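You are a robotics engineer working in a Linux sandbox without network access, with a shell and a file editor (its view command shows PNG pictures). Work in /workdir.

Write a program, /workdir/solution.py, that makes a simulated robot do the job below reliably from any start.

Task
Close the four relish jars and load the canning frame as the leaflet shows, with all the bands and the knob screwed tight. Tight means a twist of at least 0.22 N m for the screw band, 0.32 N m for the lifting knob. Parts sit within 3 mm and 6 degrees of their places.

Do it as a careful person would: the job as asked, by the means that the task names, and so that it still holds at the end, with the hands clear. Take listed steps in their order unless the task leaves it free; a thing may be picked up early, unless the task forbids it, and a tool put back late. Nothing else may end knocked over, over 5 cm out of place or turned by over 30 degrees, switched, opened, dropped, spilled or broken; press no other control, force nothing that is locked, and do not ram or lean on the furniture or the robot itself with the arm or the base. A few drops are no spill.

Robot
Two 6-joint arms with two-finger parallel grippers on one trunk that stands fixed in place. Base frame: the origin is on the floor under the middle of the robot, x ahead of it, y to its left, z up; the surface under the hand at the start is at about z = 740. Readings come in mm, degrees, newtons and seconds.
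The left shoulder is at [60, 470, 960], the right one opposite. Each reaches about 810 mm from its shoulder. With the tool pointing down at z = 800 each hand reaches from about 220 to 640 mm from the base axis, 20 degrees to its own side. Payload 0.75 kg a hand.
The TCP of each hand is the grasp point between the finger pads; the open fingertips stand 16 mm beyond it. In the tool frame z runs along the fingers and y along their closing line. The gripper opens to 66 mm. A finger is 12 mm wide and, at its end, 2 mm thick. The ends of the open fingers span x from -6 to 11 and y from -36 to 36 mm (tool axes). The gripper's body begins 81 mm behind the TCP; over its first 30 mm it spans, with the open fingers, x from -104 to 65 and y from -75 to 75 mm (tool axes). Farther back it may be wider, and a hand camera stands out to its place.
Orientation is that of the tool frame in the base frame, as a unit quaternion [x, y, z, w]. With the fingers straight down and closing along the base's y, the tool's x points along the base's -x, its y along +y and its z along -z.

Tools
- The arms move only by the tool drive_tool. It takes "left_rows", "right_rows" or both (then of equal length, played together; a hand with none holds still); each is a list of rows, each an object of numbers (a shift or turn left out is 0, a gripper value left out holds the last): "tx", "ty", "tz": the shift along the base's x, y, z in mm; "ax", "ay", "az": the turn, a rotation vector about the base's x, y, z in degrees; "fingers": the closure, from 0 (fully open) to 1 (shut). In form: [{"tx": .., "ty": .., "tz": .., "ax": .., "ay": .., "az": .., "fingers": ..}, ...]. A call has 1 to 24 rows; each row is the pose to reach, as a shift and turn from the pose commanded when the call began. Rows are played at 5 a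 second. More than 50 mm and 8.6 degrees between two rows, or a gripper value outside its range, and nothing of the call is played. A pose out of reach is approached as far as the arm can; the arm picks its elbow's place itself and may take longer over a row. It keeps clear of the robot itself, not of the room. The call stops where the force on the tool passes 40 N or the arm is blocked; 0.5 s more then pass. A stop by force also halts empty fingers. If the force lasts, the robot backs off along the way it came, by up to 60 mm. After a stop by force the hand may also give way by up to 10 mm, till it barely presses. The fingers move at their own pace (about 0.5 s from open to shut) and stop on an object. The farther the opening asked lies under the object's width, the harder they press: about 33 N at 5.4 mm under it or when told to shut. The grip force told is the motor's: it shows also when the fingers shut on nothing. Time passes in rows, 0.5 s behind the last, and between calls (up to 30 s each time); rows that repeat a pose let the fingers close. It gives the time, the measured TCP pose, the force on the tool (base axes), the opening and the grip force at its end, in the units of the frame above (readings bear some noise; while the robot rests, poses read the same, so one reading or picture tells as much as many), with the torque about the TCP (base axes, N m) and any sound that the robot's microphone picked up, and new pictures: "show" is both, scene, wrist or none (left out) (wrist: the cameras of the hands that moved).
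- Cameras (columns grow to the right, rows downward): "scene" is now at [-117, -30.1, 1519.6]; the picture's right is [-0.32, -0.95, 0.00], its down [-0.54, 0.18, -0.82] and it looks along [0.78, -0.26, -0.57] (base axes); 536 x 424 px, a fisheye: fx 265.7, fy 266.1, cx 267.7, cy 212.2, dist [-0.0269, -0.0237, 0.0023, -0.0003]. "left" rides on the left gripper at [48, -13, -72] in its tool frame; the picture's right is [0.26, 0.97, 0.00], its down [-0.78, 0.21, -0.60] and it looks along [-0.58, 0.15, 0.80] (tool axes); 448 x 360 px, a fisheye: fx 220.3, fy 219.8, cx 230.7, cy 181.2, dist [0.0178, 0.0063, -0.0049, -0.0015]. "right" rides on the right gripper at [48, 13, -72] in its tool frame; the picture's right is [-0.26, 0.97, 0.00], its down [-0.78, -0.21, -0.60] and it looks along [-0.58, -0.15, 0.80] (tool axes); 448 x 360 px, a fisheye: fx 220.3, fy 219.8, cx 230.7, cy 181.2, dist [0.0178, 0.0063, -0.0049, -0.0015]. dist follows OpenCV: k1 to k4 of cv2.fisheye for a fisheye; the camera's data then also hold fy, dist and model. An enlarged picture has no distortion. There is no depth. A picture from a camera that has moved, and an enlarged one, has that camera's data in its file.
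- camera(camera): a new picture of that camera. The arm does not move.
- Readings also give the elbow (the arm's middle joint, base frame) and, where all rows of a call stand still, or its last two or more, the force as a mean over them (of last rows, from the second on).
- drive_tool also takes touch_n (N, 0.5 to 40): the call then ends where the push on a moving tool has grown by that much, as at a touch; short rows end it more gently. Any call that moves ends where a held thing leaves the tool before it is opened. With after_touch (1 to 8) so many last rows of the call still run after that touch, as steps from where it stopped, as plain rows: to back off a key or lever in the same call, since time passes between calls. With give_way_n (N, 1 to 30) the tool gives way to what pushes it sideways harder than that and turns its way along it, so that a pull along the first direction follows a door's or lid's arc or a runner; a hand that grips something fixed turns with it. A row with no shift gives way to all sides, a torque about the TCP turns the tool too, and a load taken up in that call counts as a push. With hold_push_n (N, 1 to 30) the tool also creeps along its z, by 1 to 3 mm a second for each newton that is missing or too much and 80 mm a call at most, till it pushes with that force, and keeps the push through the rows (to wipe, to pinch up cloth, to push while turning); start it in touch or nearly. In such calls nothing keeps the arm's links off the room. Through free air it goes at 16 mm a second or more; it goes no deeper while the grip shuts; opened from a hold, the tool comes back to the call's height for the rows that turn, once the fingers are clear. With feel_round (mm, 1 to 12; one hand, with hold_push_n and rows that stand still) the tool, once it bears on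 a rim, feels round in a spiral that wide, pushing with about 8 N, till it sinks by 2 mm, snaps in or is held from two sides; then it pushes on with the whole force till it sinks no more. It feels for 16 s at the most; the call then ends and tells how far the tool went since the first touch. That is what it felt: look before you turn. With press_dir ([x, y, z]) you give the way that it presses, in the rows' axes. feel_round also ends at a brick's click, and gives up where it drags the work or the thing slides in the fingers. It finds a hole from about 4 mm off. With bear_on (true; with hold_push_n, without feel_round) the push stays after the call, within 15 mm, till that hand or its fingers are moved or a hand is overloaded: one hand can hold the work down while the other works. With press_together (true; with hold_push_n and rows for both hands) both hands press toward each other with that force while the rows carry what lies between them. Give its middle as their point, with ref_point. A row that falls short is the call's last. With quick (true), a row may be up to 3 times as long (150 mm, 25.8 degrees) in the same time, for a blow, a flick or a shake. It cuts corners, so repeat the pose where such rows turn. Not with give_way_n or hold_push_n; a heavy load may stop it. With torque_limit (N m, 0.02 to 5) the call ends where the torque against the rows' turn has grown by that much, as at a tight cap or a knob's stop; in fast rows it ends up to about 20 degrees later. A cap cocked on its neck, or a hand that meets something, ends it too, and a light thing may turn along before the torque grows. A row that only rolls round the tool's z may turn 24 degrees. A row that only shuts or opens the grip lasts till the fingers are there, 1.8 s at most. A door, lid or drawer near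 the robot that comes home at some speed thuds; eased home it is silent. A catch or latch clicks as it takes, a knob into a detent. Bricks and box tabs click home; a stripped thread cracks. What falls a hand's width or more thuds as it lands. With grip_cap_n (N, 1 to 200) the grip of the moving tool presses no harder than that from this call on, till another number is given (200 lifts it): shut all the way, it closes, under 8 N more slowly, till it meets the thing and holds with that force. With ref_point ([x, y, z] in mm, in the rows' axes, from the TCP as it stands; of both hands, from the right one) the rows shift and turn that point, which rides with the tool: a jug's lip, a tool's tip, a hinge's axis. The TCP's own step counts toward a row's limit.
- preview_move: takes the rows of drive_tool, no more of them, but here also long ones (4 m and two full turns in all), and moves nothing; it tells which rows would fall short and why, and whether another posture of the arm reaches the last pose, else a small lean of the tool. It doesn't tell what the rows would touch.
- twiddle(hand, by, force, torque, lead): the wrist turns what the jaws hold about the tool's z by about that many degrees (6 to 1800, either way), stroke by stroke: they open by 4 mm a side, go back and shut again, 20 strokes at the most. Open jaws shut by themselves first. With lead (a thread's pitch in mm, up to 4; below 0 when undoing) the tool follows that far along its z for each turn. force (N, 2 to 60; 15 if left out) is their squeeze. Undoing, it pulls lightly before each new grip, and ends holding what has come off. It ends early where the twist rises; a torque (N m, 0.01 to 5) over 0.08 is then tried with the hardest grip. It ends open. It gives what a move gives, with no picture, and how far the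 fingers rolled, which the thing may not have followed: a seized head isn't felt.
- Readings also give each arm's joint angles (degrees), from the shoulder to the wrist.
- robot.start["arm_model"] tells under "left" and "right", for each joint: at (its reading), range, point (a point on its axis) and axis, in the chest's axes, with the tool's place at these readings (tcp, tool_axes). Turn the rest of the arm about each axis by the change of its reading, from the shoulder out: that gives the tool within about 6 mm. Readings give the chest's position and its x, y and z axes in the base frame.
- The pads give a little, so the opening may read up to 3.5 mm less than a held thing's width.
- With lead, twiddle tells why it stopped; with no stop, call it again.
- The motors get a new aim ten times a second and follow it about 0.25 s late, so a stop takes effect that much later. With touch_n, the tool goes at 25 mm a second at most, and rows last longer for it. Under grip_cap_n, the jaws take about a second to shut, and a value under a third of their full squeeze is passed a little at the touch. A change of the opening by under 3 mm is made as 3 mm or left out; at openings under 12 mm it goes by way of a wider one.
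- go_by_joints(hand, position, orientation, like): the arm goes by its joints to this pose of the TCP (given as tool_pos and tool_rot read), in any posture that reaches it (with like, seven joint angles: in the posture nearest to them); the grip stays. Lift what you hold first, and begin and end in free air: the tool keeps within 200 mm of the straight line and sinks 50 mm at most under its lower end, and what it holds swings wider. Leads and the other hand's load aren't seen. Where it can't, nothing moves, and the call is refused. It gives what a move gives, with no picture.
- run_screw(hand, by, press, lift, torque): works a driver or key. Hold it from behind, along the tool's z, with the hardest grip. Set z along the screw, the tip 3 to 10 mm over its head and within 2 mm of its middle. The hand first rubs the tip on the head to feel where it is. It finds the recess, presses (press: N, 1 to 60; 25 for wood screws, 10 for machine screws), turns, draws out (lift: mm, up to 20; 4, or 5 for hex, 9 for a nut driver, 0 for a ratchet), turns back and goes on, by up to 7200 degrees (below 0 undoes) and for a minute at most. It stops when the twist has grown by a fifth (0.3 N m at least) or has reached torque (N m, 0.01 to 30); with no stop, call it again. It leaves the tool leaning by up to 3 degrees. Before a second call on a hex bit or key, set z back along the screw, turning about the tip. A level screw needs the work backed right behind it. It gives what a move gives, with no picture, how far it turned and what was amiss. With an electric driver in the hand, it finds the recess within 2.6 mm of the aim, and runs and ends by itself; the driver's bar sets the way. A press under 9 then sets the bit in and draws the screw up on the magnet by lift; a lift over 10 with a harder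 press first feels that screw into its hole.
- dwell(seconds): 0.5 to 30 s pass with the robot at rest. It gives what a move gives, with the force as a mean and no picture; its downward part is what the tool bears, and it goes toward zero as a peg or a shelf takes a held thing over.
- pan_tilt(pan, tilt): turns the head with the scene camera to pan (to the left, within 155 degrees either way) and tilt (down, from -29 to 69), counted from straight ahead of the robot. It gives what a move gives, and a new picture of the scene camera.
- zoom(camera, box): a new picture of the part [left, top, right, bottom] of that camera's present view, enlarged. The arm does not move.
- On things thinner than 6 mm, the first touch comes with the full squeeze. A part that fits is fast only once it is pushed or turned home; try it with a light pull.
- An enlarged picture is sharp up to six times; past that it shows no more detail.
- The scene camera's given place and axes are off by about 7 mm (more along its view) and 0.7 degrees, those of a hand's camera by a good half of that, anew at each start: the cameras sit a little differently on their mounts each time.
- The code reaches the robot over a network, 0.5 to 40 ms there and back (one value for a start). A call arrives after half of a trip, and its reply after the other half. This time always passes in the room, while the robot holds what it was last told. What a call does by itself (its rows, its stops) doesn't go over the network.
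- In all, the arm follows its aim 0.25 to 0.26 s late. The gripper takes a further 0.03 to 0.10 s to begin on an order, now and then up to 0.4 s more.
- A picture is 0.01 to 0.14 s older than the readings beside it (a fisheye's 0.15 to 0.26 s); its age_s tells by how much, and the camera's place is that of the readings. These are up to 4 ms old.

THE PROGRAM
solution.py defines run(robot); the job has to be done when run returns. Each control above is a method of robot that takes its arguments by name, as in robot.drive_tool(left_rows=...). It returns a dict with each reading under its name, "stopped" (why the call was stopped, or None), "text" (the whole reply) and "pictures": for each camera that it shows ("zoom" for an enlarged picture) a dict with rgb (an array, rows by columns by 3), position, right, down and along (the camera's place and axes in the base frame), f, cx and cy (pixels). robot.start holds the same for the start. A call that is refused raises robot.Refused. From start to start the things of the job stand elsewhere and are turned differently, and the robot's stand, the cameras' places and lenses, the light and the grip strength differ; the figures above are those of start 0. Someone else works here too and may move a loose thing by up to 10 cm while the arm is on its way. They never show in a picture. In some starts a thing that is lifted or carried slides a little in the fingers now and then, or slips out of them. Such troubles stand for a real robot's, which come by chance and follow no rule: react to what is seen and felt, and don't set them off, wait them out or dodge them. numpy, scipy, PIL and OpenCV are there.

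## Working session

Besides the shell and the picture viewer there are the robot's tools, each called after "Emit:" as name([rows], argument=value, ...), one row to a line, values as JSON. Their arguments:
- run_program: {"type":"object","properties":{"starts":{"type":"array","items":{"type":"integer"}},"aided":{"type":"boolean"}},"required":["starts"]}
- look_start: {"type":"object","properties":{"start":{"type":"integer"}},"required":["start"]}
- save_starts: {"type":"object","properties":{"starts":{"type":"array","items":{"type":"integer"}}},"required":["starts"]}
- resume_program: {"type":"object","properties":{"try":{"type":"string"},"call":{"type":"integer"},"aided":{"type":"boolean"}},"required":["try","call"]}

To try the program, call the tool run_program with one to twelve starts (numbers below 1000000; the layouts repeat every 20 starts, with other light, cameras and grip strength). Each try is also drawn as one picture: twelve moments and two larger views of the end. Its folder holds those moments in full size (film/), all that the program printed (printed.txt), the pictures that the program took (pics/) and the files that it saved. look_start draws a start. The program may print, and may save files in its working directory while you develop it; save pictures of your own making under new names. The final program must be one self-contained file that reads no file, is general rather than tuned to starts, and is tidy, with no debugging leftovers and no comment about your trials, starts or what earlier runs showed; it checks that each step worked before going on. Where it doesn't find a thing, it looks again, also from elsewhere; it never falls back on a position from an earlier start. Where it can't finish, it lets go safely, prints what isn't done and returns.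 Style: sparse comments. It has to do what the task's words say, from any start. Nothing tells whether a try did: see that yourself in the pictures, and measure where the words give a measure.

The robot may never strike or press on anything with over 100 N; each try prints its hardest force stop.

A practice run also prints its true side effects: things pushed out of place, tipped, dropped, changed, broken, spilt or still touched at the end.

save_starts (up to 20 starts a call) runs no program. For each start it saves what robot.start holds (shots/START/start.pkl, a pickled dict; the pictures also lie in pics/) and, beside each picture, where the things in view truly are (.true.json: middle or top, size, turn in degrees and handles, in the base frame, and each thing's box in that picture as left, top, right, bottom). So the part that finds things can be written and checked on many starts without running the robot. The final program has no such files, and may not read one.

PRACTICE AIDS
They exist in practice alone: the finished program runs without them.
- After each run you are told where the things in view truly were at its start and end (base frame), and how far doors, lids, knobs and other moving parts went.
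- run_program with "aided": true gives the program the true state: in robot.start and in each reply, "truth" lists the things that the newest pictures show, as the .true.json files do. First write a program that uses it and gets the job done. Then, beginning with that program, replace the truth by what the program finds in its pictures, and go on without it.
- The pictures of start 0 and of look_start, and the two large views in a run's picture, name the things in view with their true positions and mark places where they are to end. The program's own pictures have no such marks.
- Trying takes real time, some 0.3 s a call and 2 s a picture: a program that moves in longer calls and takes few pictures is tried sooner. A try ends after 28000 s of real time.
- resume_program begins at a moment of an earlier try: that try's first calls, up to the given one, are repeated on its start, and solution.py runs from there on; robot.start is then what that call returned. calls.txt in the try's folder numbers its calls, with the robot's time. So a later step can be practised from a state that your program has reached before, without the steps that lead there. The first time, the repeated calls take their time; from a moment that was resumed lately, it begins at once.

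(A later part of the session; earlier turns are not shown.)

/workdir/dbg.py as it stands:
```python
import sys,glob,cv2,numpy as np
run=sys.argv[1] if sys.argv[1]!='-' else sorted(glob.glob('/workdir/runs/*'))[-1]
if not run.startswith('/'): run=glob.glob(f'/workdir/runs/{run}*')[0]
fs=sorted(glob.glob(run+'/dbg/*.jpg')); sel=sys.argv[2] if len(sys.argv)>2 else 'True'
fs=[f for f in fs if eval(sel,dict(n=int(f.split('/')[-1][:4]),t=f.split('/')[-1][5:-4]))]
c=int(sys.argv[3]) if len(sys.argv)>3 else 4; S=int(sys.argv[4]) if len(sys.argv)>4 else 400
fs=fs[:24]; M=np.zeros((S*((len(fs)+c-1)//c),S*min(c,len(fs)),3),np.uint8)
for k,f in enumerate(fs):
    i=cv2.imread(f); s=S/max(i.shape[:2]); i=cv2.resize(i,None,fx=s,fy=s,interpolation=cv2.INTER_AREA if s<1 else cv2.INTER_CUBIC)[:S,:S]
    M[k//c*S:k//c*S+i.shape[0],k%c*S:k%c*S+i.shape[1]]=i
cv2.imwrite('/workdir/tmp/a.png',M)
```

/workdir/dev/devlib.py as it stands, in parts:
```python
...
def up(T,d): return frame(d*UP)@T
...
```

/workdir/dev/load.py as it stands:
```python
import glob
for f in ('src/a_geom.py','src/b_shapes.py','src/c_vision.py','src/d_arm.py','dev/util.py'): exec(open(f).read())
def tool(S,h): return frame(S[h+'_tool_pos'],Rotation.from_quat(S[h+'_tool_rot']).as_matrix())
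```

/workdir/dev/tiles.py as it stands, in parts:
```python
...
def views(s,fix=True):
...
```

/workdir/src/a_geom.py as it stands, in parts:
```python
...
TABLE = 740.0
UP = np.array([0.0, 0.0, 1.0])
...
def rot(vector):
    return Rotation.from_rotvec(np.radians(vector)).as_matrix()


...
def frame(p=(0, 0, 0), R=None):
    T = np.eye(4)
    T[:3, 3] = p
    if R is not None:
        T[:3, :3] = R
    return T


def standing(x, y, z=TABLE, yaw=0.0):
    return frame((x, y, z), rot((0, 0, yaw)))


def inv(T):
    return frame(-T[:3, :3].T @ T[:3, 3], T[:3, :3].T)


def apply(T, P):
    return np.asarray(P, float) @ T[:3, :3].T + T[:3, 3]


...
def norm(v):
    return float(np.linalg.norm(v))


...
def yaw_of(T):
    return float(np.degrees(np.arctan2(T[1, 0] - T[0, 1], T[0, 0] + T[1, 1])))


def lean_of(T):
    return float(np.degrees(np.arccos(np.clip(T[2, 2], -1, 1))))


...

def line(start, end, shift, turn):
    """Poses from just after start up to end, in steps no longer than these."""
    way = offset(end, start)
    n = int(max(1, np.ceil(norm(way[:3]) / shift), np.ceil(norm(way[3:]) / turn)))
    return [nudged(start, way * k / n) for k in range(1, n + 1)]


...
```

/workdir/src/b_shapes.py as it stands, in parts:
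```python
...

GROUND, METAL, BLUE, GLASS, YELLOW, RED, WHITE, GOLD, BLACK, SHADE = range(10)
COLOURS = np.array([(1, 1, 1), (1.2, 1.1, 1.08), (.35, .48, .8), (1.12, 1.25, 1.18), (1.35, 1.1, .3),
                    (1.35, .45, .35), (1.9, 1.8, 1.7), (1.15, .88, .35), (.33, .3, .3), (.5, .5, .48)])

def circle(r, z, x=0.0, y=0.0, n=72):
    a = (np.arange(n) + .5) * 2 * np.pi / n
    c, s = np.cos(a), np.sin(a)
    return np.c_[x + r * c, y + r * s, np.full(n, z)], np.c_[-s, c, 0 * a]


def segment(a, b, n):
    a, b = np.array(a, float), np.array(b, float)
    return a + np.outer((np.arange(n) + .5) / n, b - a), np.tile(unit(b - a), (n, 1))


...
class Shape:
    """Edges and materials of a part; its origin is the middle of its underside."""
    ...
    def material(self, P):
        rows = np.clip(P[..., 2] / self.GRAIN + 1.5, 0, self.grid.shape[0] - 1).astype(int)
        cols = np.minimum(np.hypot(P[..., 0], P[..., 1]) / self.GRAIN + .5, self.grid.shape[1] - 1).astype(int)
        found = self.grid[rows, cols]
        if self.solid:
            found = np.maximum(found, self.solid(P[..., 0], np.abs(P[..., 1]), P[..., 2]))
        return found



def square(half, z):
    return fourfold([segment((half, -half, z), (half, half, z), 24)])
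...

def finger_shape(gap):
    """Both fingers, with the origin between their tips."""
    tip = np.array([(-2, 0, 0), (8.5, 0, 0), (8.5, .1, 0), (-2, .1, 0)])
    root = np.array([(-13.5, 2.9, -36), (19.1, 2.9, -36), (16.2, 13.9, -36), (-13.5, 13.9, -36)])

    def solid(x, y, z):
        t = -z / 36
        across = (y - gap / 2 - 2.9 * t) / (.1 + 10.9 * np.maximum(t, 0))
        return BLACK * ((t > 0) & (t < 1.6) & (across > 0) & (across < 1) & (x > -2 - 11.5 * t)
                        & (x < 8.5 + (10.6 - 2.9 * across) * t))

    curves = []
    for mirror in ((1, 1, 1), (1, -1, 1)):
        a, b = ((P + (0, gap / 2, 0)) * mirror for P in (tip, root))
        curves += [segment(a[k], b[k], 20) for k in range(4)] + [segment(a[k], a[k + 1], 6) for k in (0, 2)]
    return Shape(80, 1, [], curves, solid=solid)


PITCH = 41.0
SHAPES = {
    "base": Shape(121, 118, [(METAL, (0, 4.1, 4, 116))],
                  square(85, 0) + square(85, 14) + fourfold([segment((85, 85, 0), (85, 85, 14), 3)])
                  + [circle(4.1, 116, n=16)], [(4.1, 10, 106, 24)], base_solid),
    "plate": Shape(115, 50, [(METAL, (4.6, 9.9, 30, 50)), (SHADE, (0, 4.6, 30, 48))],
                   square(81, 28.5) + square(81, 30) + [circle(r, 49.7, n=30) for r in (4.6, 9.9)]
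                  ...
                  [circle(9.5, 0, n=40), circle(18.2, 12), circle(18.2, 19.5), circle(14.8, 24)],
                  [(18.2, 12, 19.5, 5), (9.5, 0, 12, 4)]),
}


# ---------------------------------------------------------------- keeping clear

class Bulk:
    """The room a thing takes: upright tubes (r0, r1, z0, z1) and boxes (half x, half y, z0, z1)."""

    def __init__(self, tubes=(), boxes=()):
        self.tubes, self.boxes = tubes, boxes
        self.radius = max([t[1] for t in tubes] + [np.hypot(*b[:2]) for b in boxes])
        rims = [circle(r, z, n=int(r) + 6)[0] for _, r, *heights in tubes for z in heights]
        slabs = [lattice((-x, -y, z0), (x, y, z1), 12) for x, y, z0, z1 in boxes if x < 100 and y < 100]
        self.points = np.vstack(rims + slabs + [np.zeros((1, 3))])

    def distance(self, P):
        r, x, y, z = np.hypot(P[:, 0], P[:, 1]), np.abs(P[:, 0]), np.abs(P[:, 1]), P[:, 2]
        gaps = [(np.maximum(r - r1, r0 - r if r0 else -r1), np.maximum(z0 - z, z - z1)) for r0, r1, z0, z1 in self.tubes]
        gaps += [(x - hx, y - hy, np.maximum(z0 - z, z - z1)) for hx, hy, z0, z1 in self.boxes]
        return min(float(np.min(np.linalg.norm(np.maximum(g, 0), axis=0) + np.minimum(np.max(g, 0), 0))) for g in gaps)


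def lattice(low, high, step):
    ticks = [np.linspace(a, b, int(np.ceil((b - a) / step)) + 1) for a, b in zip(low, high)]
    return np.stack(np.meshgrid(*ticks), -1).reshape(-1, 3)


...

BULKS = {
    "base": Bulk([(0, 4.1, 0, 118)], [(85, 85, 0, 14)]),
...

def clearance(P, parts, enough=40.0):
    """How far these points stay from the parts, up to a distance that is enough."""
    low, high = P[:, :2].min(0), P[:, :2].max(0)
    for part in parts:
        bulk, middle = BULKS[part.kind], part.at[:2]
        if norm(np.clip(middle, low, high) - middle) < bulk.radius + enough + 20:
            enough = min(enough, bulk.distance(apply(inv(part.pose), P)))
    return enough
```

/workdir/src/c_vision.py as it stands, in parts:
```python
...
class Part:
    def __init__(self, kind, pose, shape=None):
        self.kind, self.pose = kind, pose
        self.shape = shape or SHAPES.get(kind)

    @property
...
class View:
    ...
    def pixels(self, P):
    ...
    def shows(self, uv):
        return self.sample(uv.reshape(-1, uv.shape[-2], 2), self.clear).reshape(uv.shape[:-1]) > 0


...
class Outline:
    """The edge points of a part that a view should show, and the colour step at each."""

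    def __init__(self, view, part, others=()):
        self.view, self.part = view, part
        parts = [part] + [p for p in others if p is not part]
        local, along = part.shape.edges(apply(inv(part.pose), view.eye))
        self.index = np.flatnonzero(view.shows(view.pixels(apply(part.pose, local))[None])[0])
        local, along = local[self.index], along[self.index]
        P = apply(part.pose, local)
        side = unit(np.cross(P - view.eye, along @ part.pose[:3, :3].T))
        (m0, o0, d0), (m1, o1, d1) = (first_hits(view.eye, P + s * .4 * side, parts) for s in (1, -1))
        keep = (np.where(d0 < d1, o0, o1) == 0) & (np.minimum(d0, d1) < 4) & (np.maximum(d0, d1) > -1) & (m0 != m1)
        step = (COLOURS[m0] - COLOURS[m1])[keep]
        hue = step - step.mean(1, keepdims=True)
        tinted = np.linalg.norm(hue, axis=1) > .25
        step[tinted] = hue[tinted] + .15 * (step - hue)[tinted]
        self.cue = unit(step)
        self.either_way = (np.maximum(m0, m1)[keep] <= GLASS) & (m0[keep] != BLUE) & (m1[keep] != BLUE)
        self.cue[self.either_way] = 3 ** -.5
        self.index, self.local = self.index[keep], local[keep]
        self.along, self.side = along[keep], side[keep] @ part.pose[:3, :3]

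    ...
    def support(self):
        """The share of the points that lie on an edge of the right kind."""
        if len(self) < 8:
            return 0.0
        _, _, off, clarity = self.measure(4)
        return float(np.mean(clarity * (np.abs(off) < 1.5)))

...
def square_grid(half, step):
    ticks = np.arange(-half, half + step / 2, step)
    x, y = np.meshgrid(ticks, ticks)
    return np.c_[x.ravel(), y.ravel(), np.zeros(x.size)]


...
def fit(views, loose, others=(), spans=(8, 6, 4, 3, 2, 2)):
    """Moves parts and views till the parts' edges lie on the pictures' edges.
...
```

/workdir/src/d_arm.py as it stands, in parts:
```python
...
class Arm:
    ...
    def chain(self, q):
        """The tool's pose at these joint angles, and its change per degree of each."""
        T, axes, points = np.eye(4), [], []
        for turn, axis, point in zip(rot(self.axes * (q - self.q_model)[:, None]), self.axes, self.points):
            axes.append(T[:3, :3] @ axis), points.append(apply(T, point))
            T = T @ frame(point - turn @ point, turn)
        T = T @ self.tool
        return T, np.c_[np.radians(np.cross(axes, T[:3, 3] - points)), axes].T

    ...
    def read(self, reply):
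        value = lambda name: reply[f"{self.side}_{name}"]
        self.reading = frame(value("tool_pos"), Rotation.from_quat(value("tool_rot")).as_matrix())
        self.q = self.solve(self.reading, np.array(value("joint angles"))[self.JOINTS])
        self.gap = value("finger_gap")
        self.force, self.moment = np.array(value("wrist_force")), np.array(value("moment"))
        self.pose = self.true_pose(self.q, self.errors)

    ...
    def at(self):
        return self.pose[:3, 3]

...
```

View /workdir/tmp/a.png

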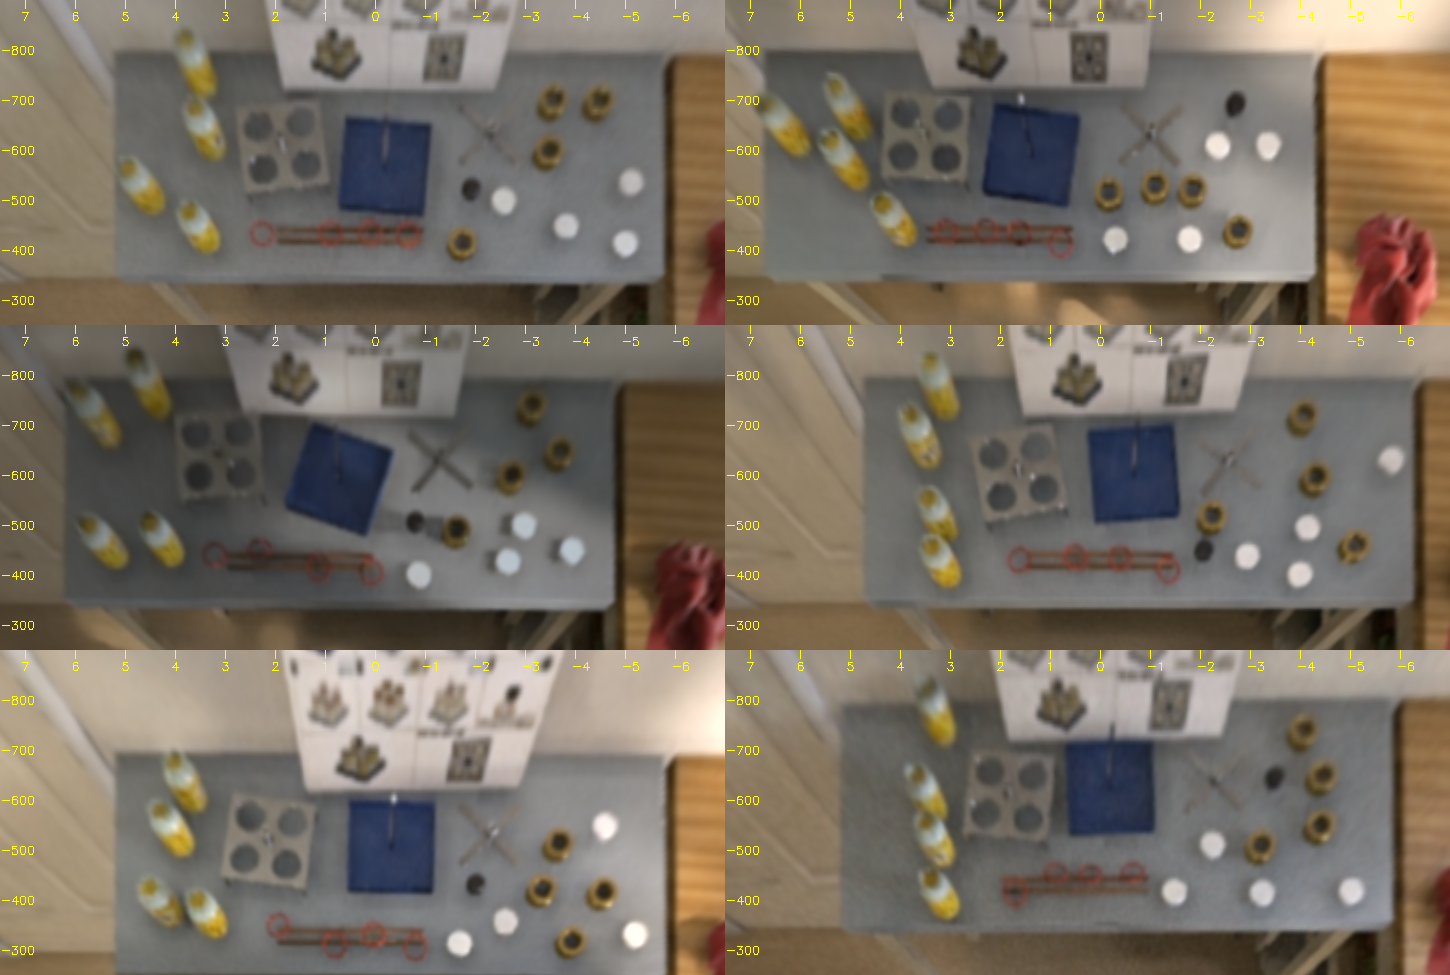

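```bash
cd /workdir; cp -r src tmp/src_old; python - <<'EOF'
import re
def sub(f,a,b,n=1):
    s=open(f).read(); assert a in s,(f,a); open(f,'w').write(s.replace(a,b,n))
f='src/a_geom.py'
sub(f,'''    return Rotation.from_rotvec(np.radians(vector)).as_matrix()''','''    return cv2.Rodrigues(np.radians(np.array(vector, float)))[0]''')
sub(f,'''def inv(T):''','''def up(T, height):
    return frame(T[:3, 3] + height * UP, T[:3, :3])


def inv(T):''')
sub(f,'''def lean_of(T):''','''def upright(T, z):
    return standing(T[0, 3], T[1, 3], z, yaw_of(T))


def tilt_of(T):''')
sub(f,'''0.0])



def line''','''0.0])


def line''')
sub('src/d_arm.py','''zip(rot(self.axes * (q - self.q_model)[:, None]), self.axes, self.points):
''','''zip(q - self.q_model, self.axes, self.points):
            turn = rot(axis * turn)
''')
f='src/b_shapes.py'
sub(f,'BLACK, SHADE = range(10)','BLACK, SHADE, WOOD = range(11)')
sub(f,'(.5, .5, .48)])','(.5, .5, .48), (1.2, .85, .55)])')
sub(f,'''        return found



def square''','''        return found


def square''')
sub(f,'''def finger_shape(gap):''','''def rails_solid(x, y, z):
    return WOOD * ((np.abs(np.abs(x) - 11) < 3) & (y < 144) & (z > 0) & (z < 8))


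def finger_shape(gap):''')
sub(f,'''[(18.2, 12, 19.5, 5), (9.5, 0, 12, 4)]),
''','''[(18.2, 12, 19.5, 5), (9.5, 0, 12, 4)]),
    "rails": Shape(145, 8, [], [segment((x, -144, z), (x, 144, z), 16) for x in (-14, -8, 8, 14) for z in (0, 8)]
                   + [segment((x - 3, y, 8), (x + 3, y, 8), 6) for x in (-11, 11) for y in (-144, 144)],
                   solid=rails_solid),
''')
s=open(f).read()
i=s.index('class Bulk:'); j=s.index('def lattice(')
s=s[:i]+'''class Bulk:
    """The room a thing takes: upright tubes (r0, r1, z0, z1) and boxes (two corners)."""

    def __init__(self, tubes=(), boxes=()):
        self.tubes, self.boxes = tubes, np.array(boxes, float).reshape(-1, 2, 3)
        self.radius = max([t[1] for t in tubes] + [norm(np.abs(b[:, :2]).max(0)) for b in self.boxes])
        rims = [circle(r, z, n=int(r) + 6)[0] for _, r, *heights in tubes for z in heights]
        self.points = np.vstack(rims + [lattice(*b, 12) for b in self.boxes if self.radius < 150] + [(0, 0, 0)])

    def distance(self, P):
        r, z = np.hypot(P[:, 0], P[:, 1]), P[:, 2]
        gaps = [(np.maximum(r - r1, r0 - r if r0 else -r1), np.maximum(z0 - z, z - z1)) for r0, r1, z0, z1 in self.tubes]
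        gaps += [np.maximum(low - P, P - high).T for low, high in self.boxes]
        return min(float(np.min(np.linalg.norm(np.maximum(g, 0), axis=0) + np.minimum(np.max(g, 0), 0))) for g in gaps)


'''+s[j:]
i=s.index('BULKS = {'); j=s.index('def clearance(')
s=s[:i]+'''# The rails are the landmark of the table: its top, the leaflet and the wall are given from their middle.
TOP = np.array([(-80, -630), (370, 470)])
BULKS = {
    "base": Bulk([(0, 4.1, 0, 118)], [[(-85, -85, 0), (85, 85, 14)]]),
    "plate": Bulk([(0, 9.9, 30, 50)], [[(-81, -81, 0), (81, 81, 30)]]),
    "jar": Bulk([(0, 28.2, 0, 57), (0, 23.7, 57, 75)]),
    "ring": Bulk([(19.7, 23.6, 0, 4)]),
    "lid": Bulk([(0, 16.5, 0, 8), (0, 23.4, 8, 12)]),
    "band": Bulk([(0, 26.8, 0, 19)]),
    "cross": Bulk([(0, 11, 0, 18)], [[(-84.2, -8, 0), (84.2, 8, 2)], [(-8, -84.2, 0), (8, 84.2, 2)]]),
    "knob": Bulk([(0, 9.5, 0, 12), (0, 18.2, 12, 24)]),
    "rails": Bulk([], [[(x - 3, -144, 0), (x + 3, 144, 8)] for x in (-11, 11)] + [[(366, -1500, 0), (600, 1500, 900)]]
                  + [[(293 + z / 7, -300, z), (400, 140, z + 105)] for z in (0, 105, 210)]),
}


'''+s[j:]
open(f,'w').write(s)
f='src/c_vision.py'
sub(f,'''        self.shape = shape or SHAPES.get(kind)
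''','''        self.shape = shape or SHAPES[kind]
        self.level, self.on, self.done = TABLE, None, False
''')
sub(f,'''    def __init__(self, view, part, others=()):''','''    def __init__(self, view, part, others=(), every=1):''')
sub(f,'''        self.index = np.flatnonzero(view.shows(view.pixels(apply(part.pose, local))[None])[0])
        local, along = local[self.index], along[self.index]
''','''        shown = np.flatnonzero(view.shows(view.pixels(apply(part.pose, local))[None])[0])[::every]
        local, along = local[shown], along[shown]
''')
sub(f,'''        self.index, self.local = self.index[keep], local[keep]
        self.along, self.side = along[keep], side[keep] @ part.pose[:3, :3]''','''        self.local, self.along, self.side = local[keep], along[keep], side[keep] @ part.pose[:3, :3]''')
s=open(f).read()
s+='''

def agreement(outlines, part):
    """The share of a part's edge points that the pictures bear out."""
    own = [o for o in outlines if o.part is part]
    return sum(o.support() * len(o) for o in own) / max(sum(len(o) for o in own), 25)


def resting(part, aside):
    """The prior of a part whose place is known to within so much; only a loose ring may lie aslant."""
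    if part.kind == "ring" and not part.on:
        return part.pose, (aside, aside, 3, 10, 10, .1)
    return upright(part.pose, part.level), (aside, aside, 1.2, .3, .3, 5)


def likely_places(views, kind, area, count):
    """Poses within an area at which the pictures most resemble a part, best first."""
    radius = SHAPES[kind].radius
    step, half = (2.0, 60) if radius < 50 else (4.0, 112)
    yaws = np.arange(-45, 45, 6) if kind in SQUARE else [0]
    shifts, found = square_grid(half, step), []
    for middle in lattice(*(np.c_[area + [[half], [-half]], [TABLE + 5 * (kind == "ring")] * 2]), 2 * half):
        view = min(views, key=lambda v: norm(v.pixels(middle) / v.size - .5))
        width = max(1.5, .8 * step * view.focal[0] / norm(middle - view.eye))
        for yaw in yaws:
            outline = Outline(view, Part(kind, standing(*middle, yaw)), every=3 if kind in SQUARE else 2)
            if len(outline) > 15:
                scores = outline.scores(shifts, width)
                found += [(scores[k], standing(*(middle + shifts[k]), yaw)) for k in np.argsort(-scores)[:40]]
    places = []
    for _, pose in sorted(found, key=lambda f: -f[0]):
        if all(norm((pose - other)[:2, 3]) > .7 * min(radius, 40) for other in places):
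            places.append(pose)
            if len(places) == count:
                break
    return places
'''
open(f,'w').write(s)
sub('src/b_shapes.py','PITCH = 41.0\n','PITCH = 41.0\nSQUARE = ("base", "plate", "cross")\n')
EOF
cat > dev/t_find.py <<'EOF'
exec(open('dev/tiles.py').read())
COUNTS={"rails":1,"base":1,"jar":4,"band":4,"lid":4,"knob":1,"ring":4,"plate":1,"cross":1}
ims=[]
for s in map(int,sys.argv[1:]):
    W,V,T=views(s); parts=[]; t0=time.time()
    area=np.array([(230,-650),(800,700)])
    for kind,n in COUNTS.items():
        C=[]; t1=time.time()
        for pose in likely_places(V,kind,area,n+4):
            p=Part(kind,pose); O,_=fit(V,{p:resting(p,10)},parts); C.append((agreement(O,p),p))
        C.sort(key=lambda c:-c[0]); got=[]
        for a,p in C:
            if len(got)<n and all(norm((p.at-q.at)[:2])>30 for q in parts if q.kind!='rails'): got.append(a); parts.append(p); p.a=a
        print(s,kind,np.array(got),np.array([a for a,p in C if all(norm((p.at-q.at)[:2])>30 for q in parts if q.kind!='rails')]),round(time.time()-t1,1),end=' | ')
        if kind=='rails': area=parts[0].at[:2]+TOP; print(parts[0].at,yaw_of(parts[0].pose),end='')
        print([ (round(min(norm((p.at-t.at)[:2]) for p in parts if p.kind==kind),1)) for t in T if t.kind==kind], [(round(tilt_of(min((p for p in parts if p.kind==kind),key=lambda p:norm(p.at-t.at)).pose)),t.tilt) for t in T if t.kind==kind=='ring'])
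EOF
python dev/t_find.py 7 17
```

```text
7 rails [0.68] [0.68 0.67 0.58 0.57 0.51] 0.5 | [424.73 129.88 739.85] -0.1493885465479109[] []
7 base [0.75] [0.29 0.25 0.2 ] 7.9 | [1.3] []
7 jar [0.93 0.92 0.92 0.79] [0.36 0.28 0.24 0.19] 4.4 | [1.8, 1.7, 1.6, 1.0] []
7 band [1.   0.99 0.98 0.97] [0.38 0.33] 2.9 | [1.7] []
7 lid [0.88 0.83 0.83 0.82] [0.82 0.  ] 1.4 | [1.3, 2.9, 1.8, 105.5] []
7 knob [0.97] [0.61 0.59 0.  ] 1.5 | [] []
7 ring [1. 1. 1. 1.] [] 1.8 | [1.2, 1.8, 2.6, 2.1] [(1, 0), (16, 15), (18, 19), (11, 11)]
7 plate [0.97] [0.38 0.26 0.24 0.2 ] 14.3 | [1.0] []
7 cross [0.75] [0.33 0.33 0.31 0.23] 7.5 | [0.3] []
17 rails [0.85] [0.85 0.74 0.64 0.53 0.41] 0.4 | [427.18  46.31 740.11] 0.5881762110543837[] []
17 base [0.78] [0.35 0.31] 5.6 | [3.8] []
17 jar [0.94 0.86 0.8  0.79] [0.36 0.28 0.28 0.15] 2.5 | [1.6, 1.4, 1.1, 1.9] []
17 band [1.   0.99 0.98 0.96] [0.46 0.26] 1.4 | [9.5] []
17 lid [0.87 0.87 0.86 0.82] [0. 0.] 1.7 | [4.9, 4.4, 6.2, 8.6] []
17 knob [1.] [0.62 0.   0.  ] 1.2 | [] []
17 ring [1. 1. 1. 1.] [] 1.4 | [3.8, 3.9, 5.3, 5.4] [(17, 18), (16, 17), (18, 18), (16, 17)]
17 plate [1.] [0.55 0.47 0.39 0.31] 11.7 | [0.5] []
17 cross [0.86] [0.5  0.44 0.43 0.36] 7.9 | [8.6] []
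```

```bash
cd /workdir; sed -i 's/(x, 144, z), 16)/(x, 144, z), 60)/' src/b_shapes.py; ls runs/031*/dbg runs/032*/dbg runs/033*/dbg 2>/dev/null | head -60 | tr '\n' ' '; ls runs/033*/pics | head -50 | tr '\n' ' '
```

```text
runs/031_start2/dbg: 0322_close.jpg 0323_scene.jpg 0331_on.jpg 0332_scene.jpg 0339_spot.jpg 0341_spot.jpg 0352_held.jpg 0364_spot.jpg 0369_spot.jpg 0371_spot.jpg 0384_held.jpg 0398_spot.jpg 0404_spot.jpg 0406_spot.jpg 0415_held.jpg 0430_spot.jpg 0435_spot.jpg 0437_spot.jpg 0445_held.jpg  runs/032_start2/dbg: 0322_close.jpg 0323_scene.jpg 0331_on.jpg 0332_scene.jpg  runs/033_start2/dbg: 0322_close.jpg 0323_scene.jpg 0331_on.jpg 0332_scene.jpg 0339_spot.jpg 0341_spot.jpg 0350_held.jpg 0361_spot.jpg 0366_spot.jpg 0368_spot.jpg 0379_held.jpg 0392_spot.jpg 0398_spot.jpg 0400_spot.jpg 0411_held.jpg 0426_spot.jpg 0431_spot.jpg 0433_spot.jpg 0440_held.jpg 0451_spot.jpg 0456_spot.jpg 0458_spot.jpg 0468_held.jpg 0472_held.jpg 0474_held.jpg 0523_down.jpg 0526_on.jpg 0527_scene.jpg 368_zoom.json 368_zoom.png 369_zoom.json 369_zoom.png 370_zoom.json 370_zoom.png 378_zoom.json 378_zoom.png 379_zoom.json 379_zoom.png 386_zoom.json 386_zoom.png 388_zoom.json 388_zoom.png 398_zoom.json 398_zoom.png 409_zoom.json 409_zoom.png 415_zoom.json 415_zoom.png 417_zoom.json 417_zoom.png 428_zoom.json 428_zoom.png 442_zoom.json 442_zoom.png 448_zoom.json 448_zoom.png 450_zoom.json 450_zoom.png 462_zoom.json 462_zoom.png 477_zoom.json 477_zoom.png 483_zoom.json 483_zoom.png 485_zoom.json 485_zoom.png 492_zoom.json 492_zoom.png 503_zoom.json 503_zoom.png 509_zoom.json 509_zoom.png 511_zoom.json 511_zoom.png 521_zoom.json 521_zoom.png 525_zoom.json 525_zoom.png 
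```

```bash
cd /workdir; python dbg.py 033 "n in (339,341,350,368,379,472,474,526)" 4 420
```

```text
(no output)
```

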